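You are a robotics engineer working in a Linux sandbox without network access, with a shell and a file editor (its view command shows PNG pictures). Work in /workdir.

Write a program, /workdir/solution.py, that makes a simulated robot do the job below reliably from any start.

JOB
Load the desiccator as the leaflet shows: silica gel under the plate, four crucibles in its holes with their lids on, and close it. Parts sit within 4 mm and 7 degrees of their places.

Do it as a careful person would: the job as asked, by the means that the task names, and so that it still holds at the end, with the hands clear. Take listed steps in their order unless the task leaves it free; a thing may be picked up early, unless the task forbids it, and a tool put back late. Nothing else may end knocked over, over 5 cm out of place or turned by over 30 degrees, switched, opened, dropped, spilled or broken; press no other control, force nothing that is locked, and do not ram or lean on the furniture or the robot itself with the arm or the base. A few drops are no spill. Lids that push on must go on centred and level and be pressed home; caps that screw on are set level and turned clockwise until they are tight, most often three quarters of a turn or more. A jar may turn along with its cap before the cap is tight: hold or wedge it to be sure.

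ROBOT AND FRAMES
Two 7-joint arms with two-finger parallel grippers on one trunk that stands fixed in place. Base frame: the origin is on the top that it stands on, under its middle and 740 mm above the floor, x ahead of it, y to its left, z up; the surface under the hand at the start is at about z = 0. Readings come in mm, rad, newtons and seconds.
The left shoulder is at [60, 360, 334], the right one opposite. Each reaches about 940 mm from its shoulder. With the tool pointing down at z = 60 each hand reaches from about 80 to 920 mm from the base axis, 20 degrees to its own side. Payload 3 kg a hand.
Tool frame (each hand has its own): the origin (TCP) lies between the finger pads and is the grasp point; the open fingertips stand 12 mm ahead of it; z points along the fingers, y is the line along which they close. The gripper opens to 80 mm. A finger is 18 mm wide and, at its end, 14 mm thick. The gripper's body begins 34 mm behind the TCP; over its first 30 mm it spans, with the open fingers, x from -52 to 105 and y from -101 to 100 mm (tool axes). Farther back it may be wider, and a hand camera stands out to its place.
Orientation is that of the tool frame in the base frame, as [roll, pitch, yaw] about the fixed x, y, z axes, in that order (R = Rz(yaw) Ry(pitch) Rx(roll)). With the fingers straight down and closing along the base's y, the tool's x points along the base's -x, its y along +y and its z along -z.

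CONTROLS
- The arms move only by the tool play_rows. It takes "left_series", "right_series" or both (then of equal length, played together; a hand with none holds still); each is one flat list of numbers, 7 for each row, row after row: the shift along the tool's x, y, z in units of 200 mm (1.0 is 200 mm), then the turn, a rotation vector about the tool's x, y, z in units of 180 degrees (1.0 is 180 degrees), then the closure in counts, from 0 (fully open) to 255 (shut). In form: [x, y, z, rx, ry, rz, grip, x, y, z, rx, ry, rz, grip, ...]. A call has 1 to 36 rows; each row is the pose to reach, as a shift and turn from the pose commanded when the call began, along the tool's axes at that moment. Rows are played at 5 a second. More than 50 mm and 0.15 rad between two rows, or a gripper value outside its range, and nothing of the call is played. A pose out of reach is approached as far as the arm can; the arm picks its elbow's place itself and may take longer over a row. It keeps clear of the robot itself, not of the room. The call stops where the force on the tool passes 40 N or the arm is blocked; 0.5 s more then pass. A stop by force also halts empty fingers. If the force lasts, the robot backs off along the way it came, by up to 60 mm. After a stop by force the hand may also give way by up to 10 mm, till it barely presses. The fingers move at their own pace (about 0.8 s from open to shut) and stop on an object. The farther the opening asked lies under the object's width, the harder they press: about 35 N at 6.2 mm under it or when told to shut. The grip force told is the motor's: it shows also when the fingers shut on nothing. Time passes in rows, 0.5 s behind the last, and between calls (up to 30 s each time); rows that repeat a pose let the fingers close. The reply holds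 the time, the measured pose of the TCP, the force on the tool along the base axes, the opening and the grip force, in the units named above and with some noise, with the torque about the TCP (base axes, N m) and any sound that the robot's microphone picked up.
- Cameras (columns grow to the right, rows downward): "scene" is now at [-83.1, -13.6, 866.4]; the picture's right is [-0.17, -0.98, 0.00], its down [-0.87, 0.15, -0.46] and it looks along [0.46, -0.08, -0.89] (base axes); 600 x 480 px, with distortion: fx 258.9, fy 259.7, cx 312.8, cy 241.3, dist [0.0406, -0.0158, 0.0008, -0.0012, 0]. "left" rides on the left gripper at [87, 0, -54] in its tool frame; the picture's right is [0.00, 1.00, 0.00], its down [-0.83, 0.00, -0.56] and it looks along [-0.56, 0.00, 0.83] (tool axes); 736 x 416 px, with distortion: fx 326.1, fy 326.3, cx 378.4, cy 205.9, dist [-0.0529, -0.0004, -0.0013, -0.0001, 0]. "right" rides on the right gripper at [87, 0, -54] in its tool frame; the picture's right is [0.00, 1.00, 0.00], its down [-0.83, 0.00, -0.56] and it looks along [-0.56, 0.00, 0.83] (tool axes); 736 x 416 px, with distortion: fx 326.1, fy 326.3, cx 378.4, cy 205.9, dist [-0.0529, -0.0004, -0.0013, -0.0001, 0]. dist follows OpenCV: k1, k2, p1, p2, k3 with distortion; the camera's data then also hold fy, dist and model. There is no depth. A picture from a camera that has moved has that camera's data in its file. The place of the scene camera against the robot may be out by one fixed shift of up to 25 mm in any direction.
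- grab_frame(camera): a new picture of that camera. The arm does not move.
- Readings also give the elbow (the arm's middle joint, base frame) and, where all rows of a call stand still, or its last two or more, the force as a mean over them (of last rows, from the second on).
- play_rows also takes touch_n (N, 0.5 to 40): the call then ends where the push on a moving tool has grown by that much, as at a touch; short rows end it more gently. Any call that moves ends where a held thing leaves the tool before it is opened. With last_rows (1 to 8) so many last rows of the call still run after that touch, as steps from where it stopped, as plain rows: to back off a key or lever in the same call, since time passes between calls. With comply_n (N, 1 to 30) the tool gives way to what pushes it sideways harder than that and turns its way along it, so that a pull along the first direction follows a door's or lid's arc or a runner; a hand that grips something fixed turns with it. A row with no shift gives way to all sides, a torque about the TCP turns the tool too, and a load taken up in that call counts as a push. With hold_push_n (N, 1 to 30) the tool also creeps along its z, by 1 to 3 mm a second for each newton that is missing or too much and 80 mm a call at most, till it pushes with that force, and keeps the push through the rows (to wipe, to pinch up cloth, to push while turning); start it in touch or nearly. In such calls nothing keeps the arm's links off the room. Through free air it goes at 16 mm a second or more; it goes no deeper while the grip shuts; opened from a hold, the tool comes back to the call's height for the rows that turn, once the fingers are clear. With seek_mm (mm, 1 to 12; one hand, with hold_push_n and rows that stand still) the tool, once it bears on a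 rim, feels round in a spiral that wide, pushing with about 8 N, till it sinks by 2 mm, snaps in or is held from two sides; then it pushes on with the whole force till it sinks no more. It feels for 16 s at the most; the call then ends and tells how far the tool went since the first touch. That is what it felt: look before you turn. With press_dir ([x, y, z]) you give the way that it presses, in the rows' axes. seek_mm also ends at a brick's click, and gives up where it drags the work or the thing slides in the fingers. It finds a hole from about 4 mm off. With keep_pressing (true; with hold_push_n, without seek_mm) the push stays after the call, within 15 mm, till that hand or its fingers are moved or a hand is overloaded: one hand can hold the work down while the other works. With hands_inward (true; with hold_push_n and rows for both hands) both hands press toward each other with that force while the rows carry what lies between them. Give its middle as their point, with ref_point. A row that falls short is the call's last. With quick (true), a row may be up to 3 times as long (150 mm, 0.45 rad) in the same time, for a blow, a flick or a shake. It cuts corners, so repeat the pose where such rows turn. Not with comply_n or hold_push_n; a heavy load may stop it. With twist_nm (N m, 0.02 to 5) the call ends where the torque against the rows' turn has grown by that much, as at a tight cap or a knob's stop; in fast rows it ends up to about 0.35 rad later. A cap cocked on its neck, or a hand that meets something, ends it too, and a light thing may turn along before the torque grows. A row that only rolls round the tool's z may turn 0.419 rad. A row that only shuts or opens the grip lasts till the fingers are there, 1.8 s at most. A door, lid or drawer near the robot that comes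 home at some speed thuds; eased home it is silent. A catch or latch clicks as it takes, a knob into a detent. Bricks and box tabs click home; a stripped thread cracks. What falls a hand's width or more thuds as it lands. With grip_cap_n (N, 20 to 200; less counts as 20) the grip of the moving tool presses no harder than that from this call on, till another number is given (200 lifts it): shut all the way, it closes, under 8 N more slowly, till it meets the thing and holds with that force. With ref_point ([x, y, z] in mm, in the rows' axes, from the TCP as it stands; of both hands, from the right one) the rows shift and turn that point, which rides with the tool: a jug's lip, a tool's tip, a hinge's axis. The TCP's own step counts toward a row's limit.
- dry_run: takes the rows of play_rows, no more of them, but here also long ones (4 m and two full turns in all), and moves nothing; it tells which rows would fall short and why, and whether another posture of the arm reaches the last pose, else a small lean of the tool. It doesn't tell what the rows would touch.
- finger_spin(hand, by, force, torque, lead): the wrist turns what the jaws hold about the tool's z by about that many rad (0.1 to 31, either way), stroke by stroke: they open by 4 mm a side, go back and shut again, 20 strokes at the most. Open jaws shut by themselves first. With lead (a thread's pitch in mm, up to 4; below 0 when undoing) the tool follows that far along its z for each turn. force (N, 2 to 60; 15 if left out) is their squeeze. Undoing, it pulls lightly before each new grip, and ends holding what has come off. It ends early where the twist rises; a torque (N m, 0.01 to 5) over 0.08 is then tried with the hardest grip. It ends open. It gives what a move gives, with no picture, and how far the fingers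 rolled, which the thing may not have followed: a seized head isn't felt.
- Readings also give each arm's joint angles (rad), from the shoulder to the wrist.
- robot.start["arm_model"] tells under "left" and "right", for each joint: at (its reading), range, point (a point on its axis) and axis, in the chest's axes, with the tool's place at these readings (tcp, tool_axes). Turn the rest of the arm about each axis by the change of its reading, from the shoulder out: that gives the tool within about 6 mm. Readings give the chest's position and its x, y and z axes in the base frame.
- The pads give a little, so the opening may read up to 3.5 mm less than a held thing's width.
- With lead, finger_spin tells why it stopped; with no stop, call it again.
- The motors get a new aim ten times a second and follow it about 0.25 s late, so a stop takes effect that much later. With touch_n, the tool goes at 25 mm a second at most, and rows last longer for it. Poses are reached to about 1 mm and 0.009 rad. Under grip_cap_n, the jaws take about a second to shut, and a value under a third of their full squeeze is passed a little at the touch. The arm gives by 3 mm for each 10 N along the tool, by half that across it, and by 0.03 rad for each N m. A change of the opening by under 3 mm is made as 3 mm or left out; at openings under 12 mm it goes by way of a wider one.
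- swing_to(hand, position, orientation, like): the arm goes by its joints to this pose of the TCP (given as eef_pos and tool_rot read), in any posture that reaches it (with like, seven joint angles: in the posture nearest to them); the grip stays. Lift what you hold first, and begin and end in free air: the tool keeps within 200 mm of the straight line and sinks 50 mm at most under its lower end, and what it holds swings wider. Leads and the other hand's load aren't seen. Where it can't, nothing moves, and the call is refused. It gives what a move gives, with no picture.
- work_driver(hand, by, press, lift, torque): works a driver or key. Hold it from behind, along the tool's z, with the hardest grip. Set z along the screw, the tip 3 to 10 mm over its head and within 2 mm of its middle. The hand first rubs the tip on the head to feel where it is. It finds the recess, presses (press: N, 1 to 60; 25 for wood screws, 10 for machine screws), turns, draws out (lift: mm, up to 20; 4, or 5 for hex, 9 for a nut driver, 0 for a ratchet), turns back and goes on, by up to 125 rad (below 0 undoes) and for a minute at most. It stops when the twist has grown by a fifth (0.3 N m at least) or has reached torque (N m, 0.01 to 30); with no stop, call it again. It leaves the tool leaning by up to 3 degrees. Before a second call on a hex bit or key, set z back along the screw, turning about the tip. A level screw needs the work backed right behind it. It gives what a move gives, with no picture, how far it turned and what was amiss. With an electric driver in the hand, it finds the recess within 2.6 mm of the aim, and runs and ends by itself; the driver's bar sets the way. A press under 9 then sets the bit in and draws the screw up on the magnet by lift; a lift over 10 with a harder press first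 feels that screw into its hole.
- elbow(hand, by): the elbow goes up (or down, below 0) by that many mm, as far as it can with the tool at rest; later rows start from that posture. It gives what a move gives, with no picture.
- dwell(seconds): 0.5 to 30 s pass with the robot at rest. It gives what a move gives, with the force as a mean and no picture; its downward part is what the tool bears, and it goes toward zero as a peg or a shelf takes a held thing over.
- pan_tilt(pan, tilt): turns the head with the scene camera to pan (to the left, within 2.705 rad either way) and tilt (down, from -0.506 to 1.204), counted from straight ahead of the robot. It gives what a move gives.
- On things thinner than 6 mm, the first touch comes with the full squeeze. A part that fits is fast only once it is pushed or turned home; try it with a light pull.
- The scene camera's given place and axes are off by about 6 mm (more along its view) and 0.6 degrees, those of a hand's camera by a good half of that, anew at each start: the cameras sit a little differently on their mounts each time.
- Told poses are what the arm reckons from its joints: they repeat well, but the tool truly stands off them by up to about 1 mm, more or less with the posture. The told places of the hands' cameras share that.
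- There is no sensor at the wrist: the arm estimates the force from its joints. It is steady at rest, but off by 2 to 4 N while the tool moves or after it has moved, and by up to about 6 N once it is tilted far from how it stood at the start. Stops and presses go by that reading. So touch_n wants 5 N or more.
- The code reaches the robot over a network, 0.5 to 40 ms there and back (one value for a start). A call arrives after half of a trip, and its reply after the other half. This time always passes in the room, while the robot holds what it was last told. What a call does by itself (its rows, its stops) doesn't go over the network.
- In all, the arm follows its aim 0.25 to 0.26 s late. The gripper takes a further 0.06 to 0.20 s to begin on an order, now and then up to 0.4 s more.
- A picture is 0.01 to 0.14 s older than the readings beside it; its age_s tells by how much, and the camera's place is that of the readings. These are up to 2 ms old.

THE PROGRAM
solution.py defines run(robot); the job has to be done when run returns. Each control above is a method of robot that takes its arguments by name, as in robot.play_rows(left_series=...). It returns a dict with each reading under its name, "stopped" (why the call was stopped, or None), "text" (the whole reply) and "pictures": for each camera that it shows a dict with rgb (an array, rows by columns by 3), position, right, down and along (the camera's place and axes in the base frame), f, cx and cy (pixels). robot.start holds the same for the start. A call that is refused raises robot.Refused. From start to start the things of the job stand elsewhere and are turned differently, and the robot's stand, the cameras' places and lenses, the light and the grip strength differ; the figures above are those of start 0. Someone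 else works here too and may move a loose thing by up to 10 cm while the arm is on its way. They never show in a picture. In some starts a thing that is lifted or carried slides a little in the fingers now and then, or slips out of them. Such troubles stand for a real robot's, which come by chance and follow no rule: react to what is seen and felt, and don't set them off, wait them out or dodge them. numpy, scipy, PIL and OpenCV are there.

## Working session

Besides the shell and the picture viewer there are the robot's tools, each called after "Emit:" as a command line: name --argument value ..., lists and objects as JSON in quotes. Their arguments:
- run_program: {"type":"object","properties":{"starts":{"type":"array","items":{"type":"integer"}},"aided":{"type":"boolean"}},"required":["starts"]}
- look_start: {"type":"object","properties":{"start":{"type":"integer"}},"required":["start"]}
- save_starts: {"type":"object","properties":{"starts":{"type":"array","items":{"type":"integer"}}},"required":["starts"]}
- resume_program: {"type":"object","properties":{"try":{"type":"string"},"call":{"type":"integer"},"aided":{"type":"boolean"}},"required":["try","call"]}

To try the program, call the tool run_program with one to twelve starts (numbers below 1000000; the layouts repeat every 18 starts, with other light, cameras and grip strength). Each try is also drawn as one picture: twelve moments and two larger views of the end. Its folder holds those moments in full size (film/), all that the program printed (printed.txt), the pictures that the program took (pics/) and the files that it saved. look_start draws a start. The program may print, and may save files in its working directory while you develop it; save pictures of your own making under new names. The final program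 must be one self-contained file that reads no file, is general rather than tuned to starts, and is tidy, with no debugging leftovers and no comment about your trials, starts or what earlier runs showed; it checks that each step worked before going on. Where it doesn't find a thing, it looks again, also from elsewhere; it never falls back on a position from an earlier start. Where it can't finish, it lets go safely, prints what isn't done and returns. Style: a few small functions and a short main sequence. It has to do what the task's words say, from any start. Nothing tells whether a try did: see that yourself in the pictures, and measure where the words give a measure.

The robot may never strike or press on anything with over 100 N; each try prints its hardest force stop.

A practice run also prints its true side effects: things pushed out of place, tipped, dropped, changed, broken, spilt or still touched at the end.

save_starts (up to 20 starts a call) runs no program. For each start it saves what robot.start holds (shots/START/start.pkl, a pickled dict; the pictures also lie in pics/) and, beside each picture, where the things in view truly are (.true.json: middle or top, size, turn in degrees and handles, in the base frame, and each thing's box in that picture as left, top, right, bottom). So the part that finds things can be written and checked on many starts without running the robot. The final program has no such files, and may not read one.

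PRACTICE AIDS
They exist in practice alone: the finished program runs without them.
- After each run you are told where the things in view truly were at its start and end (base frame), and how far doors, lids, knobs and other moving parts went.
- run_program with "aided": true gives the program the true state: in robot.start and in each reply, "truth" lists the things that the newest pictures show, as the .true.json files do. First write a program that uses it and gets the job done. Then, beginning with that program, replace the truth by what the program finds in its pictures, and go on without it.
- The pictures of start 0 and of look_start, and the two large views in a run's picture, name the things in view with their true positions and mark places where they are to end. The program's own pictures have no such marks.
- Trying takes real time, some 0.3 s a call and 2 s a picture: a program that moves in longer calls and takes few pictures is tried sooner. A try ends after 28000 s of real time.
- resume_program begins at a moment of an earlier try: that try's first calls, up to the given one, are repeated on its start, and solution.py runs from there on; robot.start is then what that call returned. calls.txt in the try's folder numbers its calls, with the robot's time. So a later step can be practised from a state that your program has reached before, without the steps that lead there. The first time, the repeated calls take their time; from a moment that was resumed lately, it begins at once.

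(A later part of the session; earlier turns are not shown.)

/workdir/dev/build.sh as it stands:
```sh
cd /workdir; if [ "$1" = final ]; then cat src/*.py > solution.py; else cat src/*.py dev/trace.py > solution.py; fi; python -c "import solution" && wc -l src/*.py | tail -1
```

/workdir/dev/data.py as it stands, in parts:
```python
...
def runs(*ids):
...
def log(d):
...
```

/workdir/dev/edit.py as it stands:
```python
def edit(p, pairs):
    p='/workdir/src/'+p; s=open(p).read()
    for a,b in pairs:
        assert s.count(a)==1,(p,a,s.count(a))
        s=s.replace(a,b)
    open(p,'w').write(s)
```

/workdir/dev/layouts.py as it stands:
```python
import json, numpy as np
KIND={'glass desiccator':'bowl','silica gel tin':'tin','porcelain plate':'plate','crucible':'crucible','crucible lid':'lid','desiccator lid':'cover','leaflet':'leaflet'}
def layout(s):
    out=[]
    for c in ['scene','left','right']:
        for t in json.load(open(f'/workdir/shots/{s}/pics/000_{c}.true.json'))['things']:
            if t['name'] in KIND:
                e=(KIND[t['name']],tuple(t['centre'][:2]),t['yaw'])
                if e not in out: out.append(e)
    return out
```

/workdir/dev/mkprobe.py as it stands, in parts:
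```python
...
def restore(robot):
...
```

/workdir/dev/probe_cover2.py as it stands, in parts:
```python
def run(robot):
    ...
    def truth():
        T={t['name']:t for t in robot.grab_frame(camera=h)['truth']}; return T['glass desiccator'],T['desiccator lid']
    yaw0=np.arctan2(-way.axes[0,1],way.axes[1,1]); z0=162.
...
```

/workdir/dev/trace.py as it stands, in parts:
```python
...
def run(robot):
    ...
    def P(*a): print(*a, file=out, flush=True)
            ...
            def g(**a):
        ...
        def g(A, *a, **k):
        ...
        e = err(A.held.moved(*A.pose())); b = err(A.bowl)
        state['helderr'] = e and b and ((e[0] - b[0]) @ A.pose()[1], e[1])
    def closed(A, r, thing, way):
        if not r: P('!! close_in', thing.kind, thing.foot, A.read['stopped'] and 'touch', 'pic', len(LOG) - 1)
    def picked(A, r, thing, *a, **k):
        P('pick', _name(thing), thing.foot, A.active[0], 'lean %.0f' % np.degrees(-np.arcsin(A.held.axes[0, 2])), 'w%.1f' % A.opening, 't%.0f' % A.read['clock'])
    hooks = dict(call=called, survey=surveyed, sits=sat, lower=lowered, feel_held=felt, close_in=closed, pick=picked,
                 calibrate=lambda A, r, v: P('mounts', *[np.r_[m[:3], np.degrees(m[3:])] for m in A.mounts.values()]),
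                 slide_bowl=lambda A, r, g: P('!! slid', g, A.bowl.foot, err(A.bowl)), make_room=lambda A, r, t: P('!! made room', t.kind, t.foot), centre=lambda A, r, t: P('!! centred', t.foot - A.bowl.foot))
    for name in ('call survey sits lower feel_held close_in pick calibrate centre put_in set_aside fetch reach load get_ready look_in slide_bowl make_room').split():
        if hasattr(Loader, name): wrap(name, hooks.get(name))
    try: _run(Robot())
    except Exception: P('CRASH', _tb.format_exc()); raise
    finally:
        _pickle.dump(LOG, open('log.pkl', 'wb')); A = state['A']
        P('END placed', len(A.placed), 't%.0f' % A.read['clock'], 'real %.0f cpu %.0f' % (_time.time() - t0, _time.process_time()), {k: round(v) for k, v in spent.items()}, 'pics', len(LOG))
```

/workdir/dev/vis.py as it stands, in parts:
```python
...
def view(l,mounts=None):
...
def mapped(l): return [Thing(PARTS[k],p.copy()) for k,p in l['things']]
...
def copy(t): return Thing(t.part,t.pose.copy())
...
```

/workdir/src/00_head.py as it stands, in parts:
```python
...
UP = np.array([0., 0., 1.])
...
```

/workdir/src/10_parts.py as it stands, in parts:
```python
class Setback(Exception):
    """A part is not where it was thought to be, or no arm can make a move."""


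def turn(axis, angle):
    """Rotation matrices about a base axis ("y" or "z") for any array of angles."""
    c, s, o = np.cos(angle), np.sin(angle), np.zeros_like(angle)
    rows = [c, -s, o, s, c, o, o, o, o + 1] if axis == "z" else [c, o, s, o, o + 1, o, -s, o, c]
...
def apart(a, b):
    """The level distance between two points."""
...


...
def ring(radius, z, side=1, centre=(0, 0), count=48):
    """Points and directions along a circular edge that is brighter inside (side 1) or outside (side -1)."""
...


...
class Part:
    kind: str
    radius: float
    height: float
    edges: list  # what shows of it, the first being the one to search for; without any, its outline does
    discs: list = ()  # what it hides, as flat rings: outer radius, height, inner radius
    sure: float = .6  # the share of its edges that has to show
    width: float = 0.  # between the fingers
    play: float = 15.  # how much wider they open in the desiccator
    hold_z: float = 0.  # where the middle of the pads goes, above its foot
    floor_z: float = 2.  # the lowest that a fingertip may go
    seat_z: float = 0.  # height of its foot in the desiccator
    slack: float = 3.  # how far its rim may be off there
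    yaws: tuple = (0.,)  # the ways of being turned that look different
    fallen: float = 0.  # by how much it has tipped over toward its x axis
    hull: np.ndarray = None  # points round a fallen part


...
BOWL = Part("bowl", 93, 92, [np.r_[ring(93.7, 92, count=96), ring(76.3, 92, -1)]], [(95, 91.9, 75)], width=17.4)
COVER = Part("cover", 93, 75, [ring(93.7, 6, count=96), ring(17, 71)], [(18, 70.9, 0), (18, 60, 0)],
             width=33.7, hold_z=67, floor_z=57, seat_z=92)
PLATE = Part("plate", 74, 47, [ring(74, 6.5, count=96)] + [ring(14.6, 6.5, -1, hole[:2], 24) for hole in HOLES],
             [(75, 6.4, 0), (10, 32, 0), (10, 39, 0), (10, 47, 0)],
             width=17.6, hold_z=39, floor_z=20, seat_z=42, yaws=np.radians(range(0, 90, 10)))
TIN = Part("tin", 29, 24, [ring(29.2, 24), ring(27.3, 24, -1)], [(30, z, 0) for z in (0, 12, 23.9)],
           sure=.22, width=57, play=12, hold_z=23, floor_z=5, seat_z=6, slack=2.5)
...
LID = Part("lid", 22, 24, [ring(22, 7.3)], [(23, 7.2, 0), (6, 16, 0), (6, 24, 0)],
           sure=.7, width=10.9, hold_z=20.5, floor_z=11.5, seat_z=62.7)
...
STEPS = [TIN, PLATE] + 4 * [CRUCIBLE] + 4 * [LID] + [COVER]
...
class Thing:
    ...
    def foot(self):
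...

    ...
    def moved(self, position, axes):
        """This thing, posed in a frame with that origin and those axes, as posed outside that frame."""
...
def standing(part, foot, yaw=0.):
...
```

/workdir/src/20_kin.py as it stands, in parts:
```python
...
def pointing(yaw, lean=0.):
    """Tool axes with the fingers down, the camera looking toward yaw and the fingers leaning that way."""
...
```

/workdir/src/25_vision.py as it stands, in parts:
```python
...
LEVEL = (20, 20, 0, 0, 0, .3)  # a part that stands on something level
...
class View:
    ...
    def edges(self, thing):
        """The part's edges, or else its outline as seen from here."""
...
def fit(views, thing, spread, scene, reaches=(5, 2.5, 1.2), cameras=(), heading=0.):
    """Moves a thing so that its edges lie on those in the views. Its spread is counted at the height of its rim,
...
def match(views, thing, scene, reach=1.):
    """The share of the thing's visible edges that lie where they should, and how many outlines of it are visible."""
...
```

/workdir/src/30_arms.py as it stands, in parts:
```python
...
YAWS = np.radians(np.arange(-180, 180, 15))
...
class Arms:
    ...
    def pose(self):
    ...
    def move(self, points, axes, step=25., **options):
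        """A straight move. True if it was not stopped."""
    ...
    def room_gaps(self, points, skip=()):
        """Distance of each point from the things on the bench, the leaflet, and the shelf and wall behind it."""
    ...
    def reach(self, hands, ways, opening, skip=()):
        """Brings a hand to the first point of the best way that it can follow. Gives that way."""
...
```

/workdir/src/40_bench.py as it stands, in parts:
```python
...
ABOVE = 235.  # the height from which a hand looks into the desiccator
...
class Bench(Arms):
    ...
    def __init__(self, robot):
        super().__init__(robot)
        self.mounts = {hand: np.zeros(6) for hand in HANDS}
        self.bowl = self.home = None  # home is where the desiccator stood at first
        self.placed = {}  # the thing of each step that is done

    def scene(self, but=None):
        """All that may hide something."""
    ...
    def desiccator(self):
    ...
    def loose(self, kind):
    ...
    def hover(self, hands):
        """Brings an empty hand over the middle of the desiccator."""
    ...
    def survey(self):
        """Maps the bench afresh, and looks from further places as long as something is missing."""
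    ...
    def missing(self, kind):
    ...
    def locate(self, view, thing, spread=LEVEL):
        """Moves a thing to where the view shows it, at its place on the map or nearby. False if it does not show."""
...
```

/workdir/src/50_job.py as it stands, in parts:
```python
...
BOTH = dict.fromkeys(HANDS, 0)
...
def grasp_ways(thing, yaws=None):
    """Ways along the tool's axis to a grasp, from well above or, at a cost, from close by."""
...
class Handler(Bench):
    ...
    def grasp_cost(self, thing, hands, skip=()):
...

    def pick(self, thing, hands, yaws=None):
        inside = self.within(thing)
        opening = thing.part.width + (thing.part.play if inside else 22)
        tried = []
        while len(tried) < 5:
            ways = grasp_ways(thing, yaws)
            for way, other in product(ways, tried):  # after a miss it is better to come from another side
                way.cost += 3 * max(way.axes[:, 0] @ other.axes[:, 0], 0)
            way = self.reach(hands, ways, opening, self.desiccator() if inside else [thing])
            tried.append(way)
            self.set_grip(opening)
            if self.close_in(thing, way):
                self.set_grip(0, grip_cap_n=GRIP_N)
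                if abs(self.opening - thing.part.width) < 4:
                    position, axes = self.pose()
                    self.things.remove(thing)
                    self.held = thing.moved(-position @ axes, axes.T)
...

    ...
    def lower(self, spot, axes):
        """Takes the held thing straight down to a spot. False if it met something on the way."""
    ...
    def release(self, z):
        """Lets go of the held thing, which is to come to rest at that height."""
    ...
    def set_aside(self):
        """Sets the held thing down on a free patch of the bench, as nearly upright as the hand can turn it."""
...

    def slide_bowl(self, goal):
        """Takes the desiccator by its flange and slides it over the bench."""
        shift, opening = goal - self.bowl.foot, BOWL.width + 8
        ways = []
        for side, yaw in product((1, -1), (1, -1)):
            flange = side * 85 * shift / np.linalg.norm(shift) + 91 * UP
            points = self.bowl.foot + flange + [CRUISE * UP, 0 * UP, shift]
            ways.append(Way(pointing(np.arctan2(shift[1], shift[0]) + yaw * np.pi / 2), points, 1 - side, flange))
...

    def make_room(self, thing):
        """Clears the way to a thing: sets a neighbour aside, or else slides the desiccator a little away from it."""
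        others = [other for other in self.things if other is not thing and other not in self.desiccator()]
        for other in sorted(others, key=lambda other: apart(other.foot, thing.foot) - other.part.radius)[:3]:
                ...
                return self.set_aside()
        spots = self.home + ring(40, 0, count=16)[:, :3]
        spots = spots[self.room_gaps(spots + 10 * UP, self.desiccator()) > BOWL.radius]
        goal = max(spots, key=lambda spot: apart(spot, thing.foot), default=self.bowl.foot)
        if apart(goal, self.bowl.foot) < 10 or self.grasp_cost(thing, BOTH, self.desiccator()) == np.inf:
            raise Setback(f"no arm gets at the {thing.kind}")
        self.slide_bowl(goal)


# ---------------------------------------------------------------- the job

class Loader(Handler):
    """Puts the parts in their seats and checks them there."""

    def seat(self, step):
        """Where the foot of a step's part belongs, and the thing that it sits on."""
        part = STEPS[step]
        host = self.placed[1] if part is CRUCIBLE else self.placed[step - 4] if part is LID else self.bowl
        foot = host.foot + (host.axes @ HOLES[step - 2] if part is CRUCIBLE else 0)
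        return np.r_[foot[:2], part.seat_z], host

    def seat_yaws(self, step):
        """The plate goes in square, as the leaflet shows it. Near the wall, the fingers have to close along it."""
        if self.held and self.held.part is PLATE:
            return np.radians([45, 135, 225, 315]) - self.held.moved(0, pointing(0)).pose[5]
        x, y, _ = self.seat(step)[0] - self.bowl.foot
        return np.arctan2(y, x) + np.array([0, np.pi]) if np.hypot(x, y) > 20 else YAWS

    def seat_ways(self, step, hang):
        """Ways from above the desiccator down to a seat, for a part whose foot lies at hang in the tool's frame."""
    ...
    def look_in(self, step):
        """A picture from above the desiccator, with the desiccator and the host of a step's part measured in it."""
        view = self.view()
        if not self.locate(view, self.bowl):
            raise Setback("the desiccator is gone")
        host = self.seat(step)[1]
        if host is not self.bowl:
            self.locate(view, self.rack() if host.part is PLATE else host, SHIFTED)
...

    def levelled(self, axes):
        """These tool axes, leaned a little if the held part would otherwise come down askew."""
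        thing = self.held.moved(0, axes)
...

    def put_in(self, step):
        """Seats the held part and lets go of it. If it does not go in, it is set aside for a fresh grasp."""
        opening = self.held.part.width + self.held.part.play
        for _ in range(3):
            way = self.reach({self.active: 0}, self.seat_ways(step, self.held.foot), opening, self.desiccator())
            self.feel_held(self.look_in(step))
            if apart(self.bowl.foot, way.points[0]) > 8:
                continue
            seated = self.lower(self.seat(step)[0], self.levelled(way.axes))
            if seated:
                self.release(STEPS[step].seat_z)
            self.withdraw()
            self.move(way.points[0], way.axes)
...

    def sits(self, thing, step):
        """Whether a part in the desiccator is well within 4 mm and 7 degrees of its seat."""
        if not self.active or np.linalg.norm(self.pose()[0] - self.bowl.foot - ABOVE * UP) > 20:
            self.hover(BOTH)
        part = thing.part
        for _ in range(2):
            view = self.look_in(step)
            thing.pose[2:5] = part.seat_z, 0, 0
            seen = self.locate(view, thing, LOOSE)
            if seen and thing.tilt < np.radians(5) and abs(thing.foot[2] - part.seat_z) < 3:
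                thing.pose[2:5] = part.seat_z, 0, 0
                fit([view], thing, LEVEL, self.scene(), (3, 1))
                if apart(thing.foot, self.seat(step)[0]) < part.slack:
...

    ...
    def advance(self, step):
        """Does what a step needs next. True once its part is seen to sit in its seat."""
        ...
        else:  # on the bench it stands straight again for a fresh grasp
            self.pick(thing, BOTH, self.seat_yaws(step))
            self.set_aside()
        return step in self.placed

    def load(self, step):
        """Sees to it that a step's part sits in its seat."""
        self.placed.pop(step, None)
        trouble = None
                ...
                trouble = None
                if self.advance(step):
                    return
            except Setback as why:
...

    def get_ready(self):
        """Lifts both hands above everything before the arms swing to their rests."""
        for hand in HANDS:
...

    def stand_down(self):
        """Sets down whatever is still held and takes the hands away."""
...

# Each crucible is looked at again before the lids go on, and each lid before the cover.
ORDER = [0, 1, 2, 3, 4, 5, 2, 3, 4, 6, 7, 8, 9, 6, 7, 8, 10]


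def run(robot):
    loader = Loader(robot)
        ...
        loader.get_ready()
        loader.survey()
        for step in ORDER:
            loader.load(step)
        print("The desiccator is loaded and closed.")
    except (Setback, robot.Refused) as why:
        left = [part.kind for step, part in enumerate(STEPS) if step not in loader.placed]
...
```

```bash
cd /workdir && cat > /tmp/h.py <<'E'
import sys,pickle,glob; sys.path.insert(0,'/workdir/dev')
from plan import *
rows=[]
for d in sorted(sum((glob.glob(f'runs/{r}_*') for r in ('028','029','030','034')),[])):
    L=pickle.load(open(d+'/log.pkl','rb'))
    for i,l in enumerate(L[:-1]):
        if l['tag']=='load/put_in/look_in' and l['held'][0]=='crucible':
            h=l['hand']; P=np.array(l['read'][h+'_eef_pos']); R=Rotation.from_euler('xyz',l['read'][h+'_tool_rot']).as_matrix()
            c=[t for t in l['truth'] if t['name']=='crucible' and t['centre'][2]>150]; b=[t for t in l['truth'] if t['name']=='glass desiccator']
            if not c or not b: continue
            tm=(np.array(c[0]['centre'])-P)@R
            be=(L[i+1]['things'][0][1][:3]-[*b[0]['centre'][:2],0])@R
            rows.append((d[5:],i,h[0],tm,c[0]['tilt'],be[:2],l['mounts'][h]))
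T=np.array([r[3] for r in rows]); print(len(rows),'true middle in tool frame: mean',T.mean(0),'sd',T.std(0))
for r in rows:
    if abs(r[3][0])>2 or r[0] in('034_start239','034_start238'): print(*r[:6],r[6][:3],np.degrees(r[6][3:]))
E
python /tmp/h.py; grep -n "crucible" runs/034_start239/out.txt | cut -c1-150
```

```text
201 true middle in tool frame: mean [-0.5 -0.  15.9] sd [1.  0.6 0.6]
028_start101 28 r [-2.3  0.2 15.6] 1 [ 1.4 -0.3] [ 2.5 -1.5  1.4] [-0.2  0.1  0. ]
029_start113 26 r [-2.2  0.  15.8] 0 [1.  0.8] [ 0.1  1.6 -5.8] [-0.3  0.1  0.3]
029_start113 30 r [-2.4 -0.1 14.7] 1 [-0.6  0.7] [ 0.1  1.6 -5.8] [-0.3  0.1  0.3]
030_start225 29 r [-2.7 -0.6 15.9] 1 [1.5 0. ] [ 3.2 -0.6 -2.6] [-0.3 -0.1  0.1]
030_start226 30 r [-2.2 -0.3 15.9] 0 [-0.7 -1.3] [-0.6  5.3 -3.8] [-0.2 -0.2 -0.1]
030_start231 36 r [-3.2  0.1 16.8] 0 [-1.1 -0.8] [0.9 1.7 1.2] [-0.1 -0.2  0.2]
030_start231 40 r [-2.1  0.4 16.8] 1 [ 2.2 -1.2] [0.9 1.7 1.2] [-0.1 -0.2  0.2]
030_start232 31 r [-2.  -0.4 16.2] 1 [-1.8 -0.7] [ 2.7 -2.5  0.9] [-0.1  0.1  0.1]
034_start238 22 l [ 0.3  0.2 14.8] 1 [ 0.1 -0.7] [ 0.  -3.1 -0.7] [-0.2  0.  -0.3]
034_start238 26 l [-0.4 -0.2 15.9] 0 [0.7 0.5] [ 0.  -3.1 -0.7] [-0.2  0.  -0.3]
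034_start238 30 r [-2.1 -0.5 15.1] 2 [-1.6  0.8] [-3.2  1.4  0. ] [-0.1  0.1  0.1]
034_start238 31 r [-2.  -0.5 15.2] 2 [-1.5  0.8] [-3.2  1.4  0. ] [-0.1  0.1  0.1]
034_start238 36 l [-0.8 -0.2 15.2] 1 [-1.  -0.2] [ 0.  -3.1 -0.7] [-0.2  0.  -0.3]
034_start239 22 r [-1.5 -0.1 15.3] 1 [0.3 1.6] [ 3.6 -1.9 -1.3] [-0.1 -0.2  0.2]
034_start239 26 r [-1.2  0.9 15.7] 4 [-1.6  0.3] [ 3.6 -1.9 -1.3] [-0.1 -0.2  0.2]
034_start239 27 r [-1.1  1.4 16. ] 4 [-1.4  0.2] [ 3.6 -1.9 -1.3] [-0.1 -0.2  0.2]
034_start239 28 r [ 0.2  1.7 15.8] 6 [-1.6  0.2] [ 3.6 -1.9 -1.3] [-0.1 -0.2  0.2]
034_start239 32 r [-0.5  0.3 15.7] 0 [-1.5  0.4] [ 3.6 -1.9 -1.3] [-0.1 -0.2  0.2]
034_start239 39 r [-1.4 -0.2 15.9] 0 [-1.4  0.3] [ 3.6 -1.9 -1.3] [-0.1 -0.2  0.2]
034_start239 43 r [ 0.5 -0.4 16.6] 1 [ 0.2 -1.5] [ 3.6 -1.9 -1.3] [-0.1 -0.2  0.2]
034_start239 47 l [ 0.3  0.4 15.5] 1 [-0.6 -0.3] [-0.   0.6 -7.3] [-0.1 -0.4 -0.2]
034_start240 40 l [-2.2  0.1 15.5] 1 [-0.   1.2] [-0.5  2.6 -4.6] [ 0.   0.2 -0.1]
034_start241 34 l [-2.1 -0.7 16.1] 1 [0.3 0.5] [0.3 2.9 8. ] [-0.2  0.   0.1]
034_start243 30 r [-2.7  0.1 17. ] 0 [-0.5  0.1] [-2.   1.9 -0.1] [ 0.   0.6 -0. ]
034_start244 51 r [ 2.1  0.3 16.3] 0 [ 1.3 -0.3] [1.  2.2 3.8] [-0.1 -0.4  0. ]
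034_start245 26 r [-3.1 -1.  15.9] 1 [0.9 1. ] [ 2.9 -1.1  8.5] [-0.2 -0.1  0.1]
034_start249 33 r [-2.   0.3 15.6] 1 [ 0.4 -0.8] [-3.4  2.8  6.4] [-0.1  0.5 -0.1]
9:pick crucible [283.1 131.2   0. ] r lean -0 w38.0 t142
10:   lower crucible dz 0.2  held [-1.6 -0.5 34.1] [2.  2.2] (array([ 0.2, -1.3,  0.3]), 1)
11:   sits 2 crucible [-0.1  0.2  0. ] tilt 0 true [-0.   0.4] 1 pic 23
12:pick crucible [206.4 230.6   0. ] r lean 0 w37.6 t168
13:!! miss lower crucible dz 4.7 touch held [ 0.   2.6 33.1] [ 0.5 -3.6] (array([ 3. ,  0.2, -1.1]), 4)
14:!! miss lower crucible dz 2.6 touch held [ 0.2  3.1 33.2] [ 0.5 -3.8] (array([ 2.8,  0.3, -1.3]), 4)
15:!! miss lower crucible dz 6.3 touch held [ 2.3  3.4 33.1] [-2.9 -4.7] (array([ 2.8, -0. , -1.1]), 6)
16:   lower crucible dz 1.5  held [ 2.   3.1 33.5] [-2.8 -4.9] (array([ 1.7,  0.8, -0.6]), 5)
17:pick crucible [219.5 304.8   0. ] r lean 0 w38.0 t232
18:   lower crucible dz 1.8 touch held [-0.2 -0.  33.2] [1.  0.7] (array([ 2.1, -0.5, -1. ]), 0)
19:!! no sits 3 crucible [0.5 1.6 0.1] tilt 5 true [-0.4 -0. ] 5 pic 34
20:pick crucible [380.9 -22.   33.3] r lean 5 w38.0 t273
21:   lower crucible dz -0.2  held [ 3.7 -0.4 37. ] [-7.  -0.2] (array([-0.9,  3. ,  2.3]), 2)
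22:pick crucible [278.4 118.    0. ] r lean -0 w37.6 t300
23:   lower crucible dz 1.2  held [-0.7  0.2 33.8] [1.1 0.3] (array([ 2.4,  0.2, -0.6]), 0)
24:   sits 3 crucible [-0.3 -0.6  0. ] tilt 0 true [-0.5  1. ] 2 pic 40
25:pick crucible [400.8 118.4   0. ] r lean 0 w38.8 t334
26:   lower crucible dz 0.4  held [-0.5 -0.7 34.9] [ 0.7 -1.1] (array([-1. ,  0.8, -0.2]), 1)
27:   sits 4 crucible [-0.2 -0.3  0. ] tilt 0 true [-0.1  0.5] 1 pic 44
28:pick crucible [628.4 264.6   0. ] l lean -0 w38.8 t375
29:   lower crucible dz 0.1  held [-0.4 -0.2 34.7] [0.7 0.5] (array([ 0.2, -0.2,  0.7]), 1)
30:   sits 5 crucible [0.1 0.2 0. ] tilt 0 true [-0.1  0.6] 0 pic 48
```

```bash
cd /workdir && sed -n 1,40p dev/rack.py; cat dev/vis.py | head -40
```

```text
import sys; sys.path.insert(0,'/workdir/dev')
from vis import *
R=[]
for d in runs(*sys.argv[1:]):
    L=log(d)
    for i,l in enumerate(L[:-1]):
        if 'sits:crucible' not in l['tag']: continue
        M=mapped(l); v=view(l); b=M[0]; b0=b.foot.copy(); fit([v],b,LEVEL,M)
        for t in M[1:]:
            if t.foot[2]>3: t.foot[:]+=b.foot-b0
        p=next(t for t in M if t.kind=='plate'); C=[t for t in M if t.kind=='crucible' and t.foot[2]>3]
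        T=[t for t in l['truth'] if t['name']=='porcelain plate'][0]
        for skip in C[:1]+C[-1:]:
            rims=[CRUCIBLE.edges[0]+[*min(HOLES,key=lambda h:apart(p.foot+p.axes@h,c.foot))[:2],-10,0,0,0] for c in C if c is not skip]
            r=Thing(replace(PLATE,edges=PLATE.edges+rims),p.pose.copy()); fit([v],r,SHIFTED,M); m=match([v],r,M)
            e=(np.degrees(r.pose[5])+45-T['yaw']+45)%90-45; R.append([len(rims),e,*m])
            if abs(e)>1.3 or m[0]<.55: print(d[-12:],i,len(rims),e.round(1),np.round(m,2))
R=np.array(R)
for n in range(4): r=R[R[:,0]==n]; print(n,len(r),r.mean(0),r.std(0),r.min(0))
import sys,glob; sys.path.insert(0,'/workdir/dev')
import data
from data import runs,log,sheet,KIND
exec(''.join(open(f).read() for f in sorted(glob.glob('/workdir/src/[012]*.py'))))

PARTS={p.kind:p for p in (LEAFLET,BOWL,COVER,PLATE,TIN,CRUCIBLE,LID)}; PARTS.update({'%s/%.0f'%(p.kind,np.degrees(p.fallen)):p for p in sum(FALLEN,[])})
def upright(k,foot,yaw=0.): return standing(PARTS[k],foot,yaw)
np.set_printoptions(precision=2,suppress=True,linewidth=170)
def balls_of(read,hand):
    out=[MAST,[(x,y,z,r) for x,y,r,top in FEET for z in np.arange(top-r*.5,0,-50)]]
    for h in HANDS:
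        c,r=arm_balls(h,np.array(read[h+'_joint angles']),[finger_balls(read[h+'_grip_width'])])
        b=np.c_[c,r]
        if h==hand:
            p=np.array(read[h+'_eef_pos']); ax=Rotation.from_euler('xyz',read[h+'_tool_rot']).as_matrix()
            f=finger_balls(read[h+'_grip_width']); b=np.vstack([b[:MIDDLE],np.c_[p+f[:,:3]@ax.T,f[:,3]+2]])
        out.append(b)
    return np.vstack(out)
def view(l,mounts=None):
    v=View(data.pic(l),(mounts or l['mounts'])[l['hand']],balls_of(l['read'],l['hand'])); v.l=l; return v
def toolpose(l):
    h=l['hand']; return np.array(l['read'][h+'_eef_pos']),Rotation.from_euler('xyz',l['read'][h+'_tool_rot']).as_matrix()
def mapped(l): return [Thing(PARTS[k],p.copy()) for k,p in l['things']]
def truth(l):
    out=[]
    for t in l['truth']:
        k=KIND.get(t['name'])
        if k=='leaflet':
            a=np.radians(t['yaw']+90); th=upright(k,np.r_[np.array(t['centre'][:2])-96.5*np.array([np.cos(a),np.sin(a)]),0],a)
        elif k:
            f=np.array(t['centre'],float)-PARTS[k].height/2*UP
            if f[2]<2: f[2]=0
            th=upright(k,f,np.radians(t['yaw']+45))
        else: continue
        th.t=t; out.append(th)
    return out
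def copy(t): return Thing(t.part,t.pose.copy())
def draw(v,things,scene,scale=2,crop=None,reach=1):
    im=cv2.resize(np.ascontiguousarray(v.picture['rgb']),None,fx=scale,fy=scale,interpolation=cv2.INTER_CUBIC)
    for t in things:
```

```bash
cd /workdir && cat > dev/lids.py <<'E'
import sys; sys.path.insert(0,'/workdir/dev')
from vis import *
R=[];D=[]
for d in runs(*sys.argv[1:]):
    try: L=log(d)
    except Exception: continue
    if not L or 'sits:cover' not in L[-1]['tag']: continue
    l=L[-1]; M=mapped(l); v=view(l); b=M[0]; lids=[t for t in M if t.kind=='lid']
    t0=[x for x in L if 'sits:tin' in x['tag']][-1]; i0=L.index(t0) if 0 else [i for i,x in enumerate(L) if x is t0][0]
    stand=L[i0+1]['things'][0][1]; D.append(max(apart(x['things'][0][1],stand) for x in L[i0+1:]))
    rims=[LID.edges[0]+[*(t.foot-b.foot),0,0,0] for t in lids]
    r=Thing(replace(BOWL,edges=rims,discs=()),b.pose.copy()); m0=match([v],r,M,3)
    fit([v],r,(3,3,0,0,0,.05),M); m=match([v],r,M)
    T={t['name']:t for t in l['truth']}; T0={t['name']:t for t in L[-2]['truth']}
    c=next(t for t in M if t.kind=='cover'); c.pose[2:5]=92,0,0; fit([v],c,LEVEL,M)
    e=(c.foot-r.foot)[:2]-(np.subtract(T['desiccator lid']['centre'],T['glass desiccator']['centre'])[:2])
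    R.append([apart(r.foot,b.foot),abs(np.degrees(r.pose[5]-b.pose[5])),*m,m0[0],*e])
    if R[-1][0]>1 or m[0]<.7: print(d[-12:],np.array(R[-1]))
R=np.array(R); print(len(R),np.percentile(R,[0,10,50,90,100],axis=0)); print(np.sort(D).round(1))
E
python dev/lids.py 026 028 029 030 034
```

```text
/026_start11 [ 2.41  0.87  0.08  0.84  0.07 -2.17  1.03]
/026_start12 [ 3.24  0.06  0.09  0.83  0.04 -2.67  2.23]
/026_start13 [ 1.06  1.68  0.05  0.79  0.05 -0.91  1.35]
/026_start14 [0.6  7.03 0.16 0.85 0.11 0.39 0.04]
/026_start15 [ 1.24  1.46  0.07  0.8   0.08 -1.34 -0.51]
/026_start16 [ 1.6   1.43  0.07  0.82  0.07 -1.83 -0.04]
/026_start36 [ 2.58  2.52  0.09  0.86  0.07 -2.9  -1.15]
028_start100 [ 0.67  9.3   0.66  0.85  0.11 -0.44 -1.  ]
028_start102 [1.28 4.52 0.15 0.85 0.13 0.05 0.93]
028_start103 [ 0.29  1.47  0.1   0.69  0.14 -0.94  0.42]
028_start104 [ 5.03  3.9   0.12  0.85  0.03 -4.93  1.2 ]
028_start106 [ 0.43  1.16  0.59  0.88  0.56 -0.49 -0.54]
028_start109 [ 0.47 10.91  0.61  0.86  0.09  0.11 -0.51]
028_start110 [ 1.15  1.16  0.11  0.75  0.12 -1.51  0.46]
029_start113 [2.47 1.42 0.07 0.79 0.03 0.53 2.95]
029_start117 [ 5.1   1.41  0.15  0.85  0.04 -5.13  1.51]
029_start218 [ 3.6   4.73  0.45  0.85  0.19  3.75 -0.43]
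029_start219 [2.83 1.55 0.07 0.84 0.06 2.95 1.02]
029_start220 [0.38 6.94 0.67 0.87 0.15 0.37 0.02]
029_start222 [ 3.34  0.61  0.06  0.81  0.02 -0.91  3.11]
029_start223 [ 2.74  3.72  0.12  0.74  0.11  0.15 -1.71]
030_start225 [ 4.49  0.01  0.1   0.86  0.05 -3.77  2.68]
030_start226 [ 1.32  4.7   0.1   0.85  0.1  -0.7   1.39]
030_start229 [ 0.32  9.18  0.7   0.86  0.11 -0.46  0.75]
030_start230 [0.48 7.05 0.68 0.86 0.17 0.1  0.3 ]
030_start232 [0.5  9.22 0.69 0.9  0.12 0.32 0.74]
030_start234 [ 1.52  1.14  0.1   0.72  0.12 -1.94  0.97]
034_start236 [ 0.48  8.72  0.64  0.88  0.13 -0.24 -0.41]
034_start237 [0.25 8.73 0.64 0.84 0.12 0.04 0.86]
034_start238 [ 3.96  1.59  0.13  0.86  0.08 -4.71  0.51]
034_start239 [ 1.11  9.71  0.65  0.86  0.11 -0.07 -0.01]
034_start241 [ 4.16  0.96  0.09  0.82  0.03 -5.06  1.31]
034_start242 [ 3.35  2.94  0.24  0.81  0.09  7.12 -6.64]
034_start243 [ 2.9   1.23  0.07  0.79  0.05 -0.16  2.76]
034_start244 [3.92 0.06 0.06 0.78 0.04 2.15 2.59]
034_start245 [ 1.32  1.74  0.06  0.84  0.07 -0.68  0.55]
034_start246 [ 1.22  0.04  0.1   0.83  0.12 -0.97  0.39]
034_start249 [ 3.29  0.95  0.04  0.8   0.04 -7.49 -2.02]
55 [[ 0.2   0.01  0.04  0.69  0.02 -7.49 -6.64]
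 [ 0.4   0.8   0.07  0.79  0.04 -3.42 -0.79]
 [ 0.76  2.52  0.45  0.85  0.12 -0.11  0.39]
 [ 3.79  9.15  0.74  0.87  0.51  0.49  1.95]
 [ 5.1  10.91  0.78  0.9   0.71  7.12  3.11]]
[ 0.7  0.9  1.   1.1  1.1  1.2  1.2  1.2  1.2  1.2  1.3  1.3  1.3  1.4  1.4  1.5  1.5  1.5  1.5  1.5  1.5  1.6  1.6  1.6  1.6  1.6  1.6  1.6  1.7  1.8  1.8  1.8  1.8
  1.9  1.9  1.9  1.9  2.   2.1  2.1  2.1  2.2  2.3  2.4  2.4  2.5  2.5  2.7  2.7  2.8  2.9  3.1 37.8 38.3 42.7]
```

```bash
cd /workdir && sed -i 's/r=Thing(replace(BOWL,edges=rims,discs=()),b.pose.copy())/r=standing(replace(BOWL,edges=rims,discs=()),b.foot)/; s/r.pose\[5\]-b.pose\[5\]/r.pose[5]/; s/m\[0\]<.7/m[0]<.55/' dev/lids.py && python dev/lids.py 026 028 029 030 034
```

```text
028_start103 [ 1.11  0.    0.7   0.88  0.65  0.08 -0.21]
034_start239 [ 1.11  0.1   0.65  0.86  0.61 -0.07 -0.  ]
034_start242 [ 2.63  1.07  0.24  0.82  0.12  6.11 -5.65]
034_start249 [  2.5    0.73   0.09   0.85   0.1  -11.04  -3.06]
55 [[  0.2    0.     0.09   0.75   0.1  -11.04  -5.65]
 [  0.34   0.02   0.6    0.83   0.61  -0.43  -0.67]
 [  0.58   0.13   0.71   0.86   0.71   0.06   0.06]
 [  0.89   0.31   0.75   0.88   0.75   0.68   0.74]
 [  2.63   1.07   0.78   0.9    0.78   6.11   1.05]]
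[ 0.7  0.9  1.   1.1  1.1  1.2  1.2  1.2  1.2  1.2  1.3  1.3  1.3  1.4  1.4  1.5  1.5  1.5  1.5  1.5  1.5  1.6  1.6  1.6  1.6  1.6  1.6  1.6  1.7  1.8  1.8  1.8  1.8
  1.9  1.9  1.9  1.9  2.   2.1  2.1  2.1  2.2  2.3  2.4  2.4  2.5  2.5  2.7  2.7  2.8  2.9  3.1 37.8 38.3 42.7]
```

```bash
cd /workdir && cat > dev/lids.py <<'E'
import sys; sys.path.insert(0,'/workdir/dev')
from vis import *
R=[]
for d in runs(*sys.argv[1:]):
    try: L=log(d)
    except Exception: continue
    if not L or 'sits:cover' not in L[-1]['tag']: continue
    l=L[-1]; M=mapped(l); v=view(l); b=M[0]; lids=[t for t in M if t.kind=='lid']
    sh=[np.sort([match([v],t,M,r)[0] for t in lids])[::-1] for r in (2,3)]
    T={t['name']:t for t in l['truth']}
    c=next(t for t in M if t.kind=='cover'); c.pose[2:5]=92,0,0; fit([v],c,LEVEL,M)
    e=(c.foot-b.foot)[:2]-(np.subtract(T['desiccator lid']['centre'],T['glass desiccator']['centre'])[:2])
    R.append([sh[0][1],sh[0].mean(),sh[1][1],sh[1].mean(),apart(c.foot,b.foot),np.linalg.norm(e)])
    if sh[0].mean()<.5: print(d[-12:],*sh)
R=np.array(R); print(len(R),np.percentile(R,[0,2,4,10,50,90,96,100],axis=0))
E
python dev/lids.py 026 028 029 030 034
```

```text
034_start242 [0.23 0.15 0.12 0.1 ] [0.45 0.26 0.17 0.17]
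034_start249 [0.2  0.16 0.09 0.05] [0.3  0.23 0.15 0.09]
55 [[ 0.15  0.13  0.23  0.19  0.1   0.1 ]
 [ 0.21  0.19  0.3   0.29  0.15  0.18]
 [ 0.79  0.61  0.82  0.63  0.17  0.22]
 [ 0.84  0.7   0.91  0.73  0.22  0.27]
 [ 0.96  0.89  0.98  0.91  0.6   0.63]
 [ 0.98  0.93  0.99  0.94  1.34  1.22]
 [ 0.99  0.94  1.    0.96  1.73  1.55]
 [ 0.99  0.95  1.    0.97  2.55 10.43]]
```

```bash
cd /workdir && cp -r src old/src_ctx6b && python - <<'E'
import sys; sys.path.insert(0,'dev')
from edit import edit
edit('10_parts.py',[('''    """A part is not where it was thought to be, or no arm can make a move."""
''','''    """A part is not where it was thought to be, or no arm can make a move."""


class Jolt(Exception):
    """The desiccator has moved since the plate went in, so the tin under it may have slid."""
'''),
('''    slack: float = 3.  # how far its rim may be off there
''','''    slack: float = 3.  # how far its rim may be off there
    spare: float = 0.  # how far short of there it is let go, so that it does not drag the desiccator along
'''),
('''floor_z=57, seat_z=92)''','''floor_z=57, seat_z=92, slack=2.5, spare=3)''')])
edit('40_bench.py',[('''        self.bowl = self.home = None  # home is where the desiccator stood at first
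''','''        self.bowl = None
        self.home = self.stand = None  # where the desiccator stood at first, and when the tin was last checked
''')])
edit('50_job.py',[
('''    def pick(self, thing, hands, yaws=None):
''','''    def yaws_at(self, foot):
        """How a hand may be turned in the desiccator. Near the wall, the fingers have to close along it."""
        x, y, _ = foot - self.bowl.foot
        return np.arctan2(y, x) + np.array([0, np.pi]) if np.hypot(x, y) > 20 else YAWS

    def pick(self, thing, hands):
'''),
('''            ways = grasp_ways(thing, yaws)
''','''            ways = grasp_ways(thing, self.yaws_at(thing.foot) if inside else None)
'''),
('''    def slide_bowl(self, goal):
        """Takes the desiccator by its flange and slides it over the bench."""
        shift, opening = goal - self.bowl.foot, BOWL.width + 8
        ways = []
''','''    def slide_bowl(self, thing):
        """Takes the desiccator by its flange and slides it a little away from a thing that it bars the way to."""
        spots = self.home + ring(40, 0, count=16)[:, :3]
        spots = spots[self.room_gaps(spots + 10 * UP, self.desiccator()) > BOWL.radius]
        shift = max(spots, key=lambda spot: apart(spot, thing.foot), default=self.bowl.foot) - self.bowl.foot
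        if np.linalg.norm(shift) < 10 or self.grasp_cost(thing, BOTH, self.things) == np.inf:
            raise Setback(f"no arm gets at the {thing.kind}")
        ways, opening = [], BOWL.width + 8
'''),
('''        """Clears the way to a thing: sets a neighbour aside, or else slides the desiccator a little away from it."""
''','''        """Clears the way to a thing: sets a neighbour aside, or else slides the desiccator."""
'''),
('''        spots = self.home + ring(40, 0, count=16)[:, :3]
        spots = spots[self.room_gaps(spots + 10 * UP, self.desiccator()) > BOWL.radius]
        goal = max(spots, key=lambda spot: apart(spot, thing.foot), default=self.bowl.foot)
        if apart(goal, self.bowl.foot) < 10 or self.grasp_cost(thing, BOTH, self.desiccator()) == np.inf:
            raise Setback(f"no arm gets at the {thing.kind}")
        self.slide_bowl(goal)
''','''        self.slide_bowl(thing)

    def clear_ways(self):
        """If the desiccator is going to be in the way, it is slid now, before there is a load in it that could shift."""
        parts = [thing for thing in self.things if thing not in self.desiccator()]
        for thing in parts:
            if self.grasp_cost(thing, BOTH, parts) == np.inf:
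                with suppress(Setback):
                    self.slide_bowl(thing)
'''),
('''    def seat_yaws(self, step):
        """The plate goes in square, as the leaflet shows it. Near the wall, the fingers have to close along it."""
        if self.held and self.held.part is PLATE:
            return np.radians([45, 135, 225, 315]) - self.held.moved(0, pointing(0)).pose[5]
        x, y, _ = self.seat(step)[0] - self.bowl.foot
        return np.arctan2(y, x) + np.array([0, np.pi]) if np.hypot(x, y) > 20 else YAWS

''','''    def inside(self, step):
        """The part in the desiccator that is meant for a step's seat, if there is one."""
        return next(filter(self.within, self.loose(STEPS[step].kind)), None)

    def closed(self):
        return any(thing.part is COVER for thing in self.desiccator())

'''),
('''        ways = []
        for axes in map(pointing, self.seat_yaws(step)):
            end = self.seat(step)[0] - axes @ hang
''','''        ways, yaws = [], self.yaws_at(self.seat(step)[0])
        if self.held and self.held.part is PLATE:  # it goes in square, as the leaflet shows it
            yaws = np.radians([45, 135, 225, 315]) - self.held.moved(0, pointing(0)).pose[5]
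        for axes in map(pointing, yaws):
            end = self.seat(step)[0] - axes @ hang
'''),
('''        view = self.view()
        if not self.locate(view, self.bowl):
            raise Setback("the desiccator is gone")
        host = self.seat(step)[1]
''','''        if not self.held and np.linalg.norm(self.pose()[0] - self.bowl.foot - ABOVE * UP) > 20:
            self.hover(BOTH)
        view = self.view()
        if not self.closed() and not self.locate(view, self.bowl):
            raise Setback("the desiccator is gone")
        host = self.seat(step)[1]
'''),
('''    def levelled(self, axes):
''','''    def jolted(self, view):
        """Whether the desiccator has moved. Its flange cannot be told from the cover's, so then the lids show it."""
        if self.closed():
            lids = [thing for thing in self.things if thing.part is LID]
            return np.mean([match([view], lid, self.scene(), 2)[0] for lid in lids]) < .4
        return apart(self.bowl.foot, self.stand) > 5

    def levelled(self, axes):
'''),
('''            seated = self.lower(self.seat(step)[0], self.levelled(way.axes))
            if seated:
                self.release(STEPS[step].seat_z)
''','''            seated = self.lower(self.seat(step)[0] + part.spare * UP, self.levelled(way.axes))
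            if seated:
                self.release(part.seat_z)
'''),
('''        opening = self.held.part.width + self.held.part.play
        for _ in range(3):
            way = self.reach({self.active: 0}, self.seat_ways(step, self.held.foot), opening, self.desiccator())
''','''        part = self.held.part
        for _ in range(3):
            ways = self.seat_ways(step, self.held.foot)
            way = self.reach({self.active: 0}, ways, part.width + part.play, self.desiccator())
'''),
('''        if not self.active or np.linalg.norm(self.pose()[0] - self.bowl.foot - ABOVE * UP) > 20:
            self.hover(BOTH)
        part = thing.part
        for _ in range(2):
            view = self.look_in(step)
''','''        part = thing.part
        for _ in range(2):
            view = self.look_in(step)
            if part is TIN:
                self.stand = self.bowl.foot.copy()
            elif self.jolted(view):
                raise Jolt
'''),
('''        part = STEPS[step]
        if self.missing(part.kind) and not any(map(self.within, self.loose(part.kind))):
            self.things.append(standing(part, self.seat(step)[0]))
''','''        if self.missing(STEPS[step].kind) and not self.inside(step):
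            self.things.append(standing(STEPS[step], self.seat(step)[0]))

    def take_out(self, step):
        """Moves a step's part from the desiccator to the bench. True once it is out."""
        if thing := self.inside(step):
            self.look_in(step)
            self.pick(thing, BOTH)
            self.set_aside()
        return not self.inside(step)
'''),
('''        part = STEPS[step]
        thing = next(filter(self.within, self.loose(part.kind)), None)
        if not thing:
''','''        part, thing = STEPS[step], self.inside(step)
        if not thing:
'''),
('''            self.pick(thing, BOTH, self.seat_yaws(step))
            self.set_aside()
        return step in self.placed

    def load(self, step):
        """Sees to it that a step's part sits in its seat."""
''','''            self.take_out(step)
        return step in self.placed

    def persist(self, action, step):
        """Repeats an action on a step's part until it is done. After a setback, the bench is searched first."""
'''),
('''                if self.advance(step):
''','''                if action(step):
'''),
('''    def get_ready(self):
''','''    def load(self):
        """One go at the whole job, from the tin up. False if a jolt calls for another."""
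        for step in range(len(STEPS) - 1, 0, -1):
            self.persist(self.take_out, step)
        self.survey()
        self.clear_ways()
        with suppress(Jolt):
            for step in ORDER:
                self.persist(self.advance, step)
        return len(self.placed) == len(STEPS)

    def get_ready(self):
'''),
('''

# Each crucible is looked at again before the lids go on, and each lid before the cover.
ORDER = [0, 1, 2, 3, 4, 5, 2, 3, 4, 6, 7, 8, 9, 6, 7, 8, 10]
''',''),
('''# ---------------------------------------------------------------- the job

''','''# ---------------------------------------------------------------- the job

# Each crucible is looked at again before the lids go on, and each lid before the cover.
ORDER = [0, 1, 2, 3, 4, 5, 2, 3, 4, 6, 7, 8, 9, 6, 7, 8, 10]


'''),
('''        loader.survey()
        for step in ORDER:
            loader.load(step)
        print(''','''        if not any(loader.load() for _ in range(3)):
            raise Setback("the desiccator does not stay put")
        print('''),
])
s=open('dev/trace.py').read()
s=s.replace('(Setback, robot.Refused)','(Setback, Jolt, robot.Refused)').replace("P('!! slid', g,","P('!! slid', g.kind, g.foot,").replace("reach load get_ready","reach take_out clear_ways get_ready")
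open('dev/trace.py','w').write(s)
E
bash dev/build.sh; awk 'length>120' src/*.py; tail -25 src/50_job.py; grep -n "'load/" dev/*.py | head
```

```text
 1205 total
        """If the desiccator is going to be in the way, it is slid now, before there is a load in it that could shift."""
            self.park()

    def stand_down(self):
        """Sets down whatever is still held and takes the hands away."""
        with suppress(Setback):
            if self.held:
                self.withdraw()
                self.set_aside()
        with suppress(Setback):
            if self.active:
                self.withdraw()
                self.park()


def run(robot):
    loader = Loader(robot)
    try:
        loader.get_ready()
        if not any(loader.load() for _ in range(3)):
            raise Setback("the desiccator does not stay put")
        print("The desiccator is loaded and closed.")
    except (Setback, robot.Refused) as why:
        left = [part.kind for step, part in enumerate(STEPS) if step not in loader.placed]
        print(f"Stopped: {why}. Not in place: {', '.join(left)}.")
    loader.stand_down()
```

```bash
cd /workdir && python - <<'E'
import sys; sys.path.insert(0,'dev')
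from edit import edit
edit('50_job.py',[('''"""If the desiccator is going to be in the way, it is slid now, before there is a load in it that could shift."""''','''"""If the desiccator is going to be in the way, it is slid now, while it has no load that could shift."""''')])
E
cat > dev/probe_jolt.py <<'E'
def run(robot):
    A=restore(robot); A.stand=A.bowl.foot.copy(); A.grip['right']=100
    A.move(A.bowl.foot+ABOVE*UP,A.pose()[1])
    try: A.persist(A.advance,10); print('no jolt')
    except Jolt: print('jolt', A.load())
    A.stand_down()
E
python dev/mkprobe.py 034_start249 73 dev/probe_jolt.py; cat dev/trace.py >> solution.py; python -c "import solution"
```

```text
(no output)
```

Emit:
resume_program --try "runs/034_start249" --call 389 --aided true

```text
start 249: the program ran to its end; ended at 1303 s after 600 calls; force stops 0; side effects: none; picture: runs/041_start249/film.png
truly, at the start (base frame, mm): glass desiccator middle [285.0, -141.0, 46.0], turned 91.0 degrees; silica gel tin middle [101.0, -50.0, 12.0], turned -52.0 degrees; porcelain plate middle [379.0, 54.0, 24.0], turned 93.0 degrees; crucible middle [251.0, 135.0, 19.0], turned -114.0 degrees; crucible lid middle [125.0, -148.0, 12.0], turned -136.0 degrees; crucible middle [600.0, 167.0, 19.0], turned 48.0 degrees; crucible lid middle [303.0, -547.0, 12.0], turned 118.0 degrees; crucible middle [338.0, 281.0, 19.0], turned -19.0 degrees; crucible lid middle [216.0, -335.0, 12.0], turned 97.0 degrees; crucible middle [132.0, 120.0, 19.0], turned 36.0 degrees; desiccator lid middle [391.0, -375.0, 38.0], turned 75.0 degrees; leaflet middle [644.0, -144.0, 133.0], turned -87.0 degrees
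truly, at the end (base frame, mm): glass desiccator middle [276.0, -145.0, 46.0], turned 106.0 degrees; porcelain plate middle [275.0, -146.0, 66.0], turned 1.0 degrees; crucible lid middle [243.0, -180.0, 75.0], turned 114.0 degrees; crucible middle [243.0, -180.0, 51.0], turned -42.0 degrees; crucible lid middle [309.0, -179.0, 75.0], turned 35.0 degrees; crucible middle [241.0, -114.0, 50.0], turned 114.0 degrees; crucible lid middle [307.0, -111.0, 75.0], turned -81.0 degrees; crucible lid middle [241.0, -113.0, 75.0], turned -56.0 degrees; desiccator lid middle [276.0, -145.0, 130.0], turned 99.0 degrees
jolt True
```

```bash
cd /workdir && grep -v "   lower" runs/041_start249/out.txt | cut -c1-130; python dev/judge.py 041
```

```text
!! Jolt  sits:cover [ 285.9 -141.2  234.8] t542 pic 0 call 2
pick cover [ 284.2 -142.2   94.3] l lean -2 w33.9 t562
!! close_in lid [ 251.  -183.2   62.4] None pic 5
pick lid [ 250.6 -184.2   62.9] l lean -0 w10.9 t599
!! close_in lid [ 237.  -119.8   62.7] None pic 9
pick lid [ 236.4 -119.5   62.6] l lean -1 w10.6 t635
!! close_in lid [ 302.6 -103.6   63.3] None pic 13
pick lid [ 302.  -103.3   63.4] l lean -2 w10.9 t666
!! close_in lid [ 315.4 -167.    62.9] None pic 17
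pick lid [ 316.1 -167.3   62.7] l lean -2 w10.6 t702
!! close_in crucible [ 251.5 -183.    32.4] None pic 21
pick crucible [ 251.6 -182.    32.9] l lean 1 w37.8 t742
!! close_in crucible [ 236.5 -117.5   32.8] None pic 25
pick crucible [ 237.1 -118.    32.6] l lean 0 w38.1 t781
!! close_in crucible [ 300.8 -102.9   32.6] None pic 29
pick crucible [ 300.8 -103.8   32.9] l lean -1 w38.4 t819
!! close_in crucible [ 315.1 -169.2   32.9] None pic 33
pick crucible [ 314.7 -168.3   32.9] l lean -1 w38.6 t855
pick plate [ 275.2 -142.9   41.8] l lean -0 w17.6 t888
survey t932 12 pic 44 call 321  []
!! no sits 0 tin [2.6 3.9 0. ] tilt 0 true [2. 4.] 0 pic 46
pick crucible [599.5 240.2   0. ] l lean -0 w38.6 t969
!! centred [ 1.2 -0.5  6. ]
   sits 0 tin [ 1.2 -0.5  0. ] tilt 0 true [1. 0.] 0 pic 52
pick plate [400.  399.9   0. ] l lean -0 w17.4 t1018
   sits 1 plate [0.9 0.2 0. ] tilt 0 true [1. 0.] 0 pic 56
pick crucible [599.5 240.    0. ] l lean 0 w37.8 t1046
   sits 2 crucible [-0.1  0.3  0. ] tilt 0 true [-0.4  0.1] 0 pic 60
pick crucible [ 478.4 -118.9    0. ] l lean 1 w38.1 t1078
   sits 3 crucible [-0.1 -0.2  0. ] tilt 0 true [-0.8  0.3] 1 pic 64
pick crucible [ 359.6 -320.7    0. ] l lean -0 w38.1 t1104
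   sits 4 crucible [ 0.3 -0.   0. ] tilt 0 true [-0.1  0.4] 1 pic 68
pick crucible [519.4 360.4   0. ] l lean 0 w37.8 t1137
   sits 5 crucible [0.2 0.2 0. ] tilt 0 true [ 0.5 -0. ] 0 pic 72
pick lid [ 439.  -239.9    0. ] l lean 0 w10.9 t1175
!! BAD sits 6 lid [ 0.5 -0.3  0. ] tilt 0 true [66.  1.] 1 pic 79
pick lid [519.6 160.9   0. ] l lean -0 w10.6 t1200
   sits 7 lid [-0.2  0.6  0. ] tilt 0 true [0. 1.] 0 pic 83
pick lid [439.7 -40.3   0. ] l lean -0 w10.9 t1225
   sits 8 lid [-0.1 -0.1  0. ] tilt 0 true [0. 1.] 1 pic 87
pick lid [439.9 280.3   0. ] l lean -0 w10.6 t1256
!! BAD sits 9 lid [0.3 0.4 0. ] tilt 0 true [  2. -66.] 0 pic 91
!! BAD sits 6 lid [ 0.9 -0.4  0. ] tilt 0 true [  2. -67.] 1 pic 92
pick cover [319.3 119.    0. ] l lean 0 w33.9 t1283
   sits 10 cover [0.9 0.3 0. ] tilt 0 true [0. 0.] 0 pic 98
END placed 11 t1303 real 695 cpu 22 {'play_rows': 334, 'pic': 57, 'swing_to': 279, 'dry_run': 5} pics 99
tin 1 mm [1. 1. 1.] deg [0. 0. 0.]
plate 1 mm [1.4 1.4 1.4] deg [0. 0. 0.]
cover 1 mm [0. 0. 0.] deg [0. 0. 0.]
cr 1 mm [0.7 0.7 0.7] deg [1. 1. 1.]
lid 1 mm [1.4 1.4 1.4] deg [1. 1. 1.]
```

```bash
cd /workdir && bash dev/build.sh && cp -r src old/src_ctx6c
```

```text
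 1205 total
```

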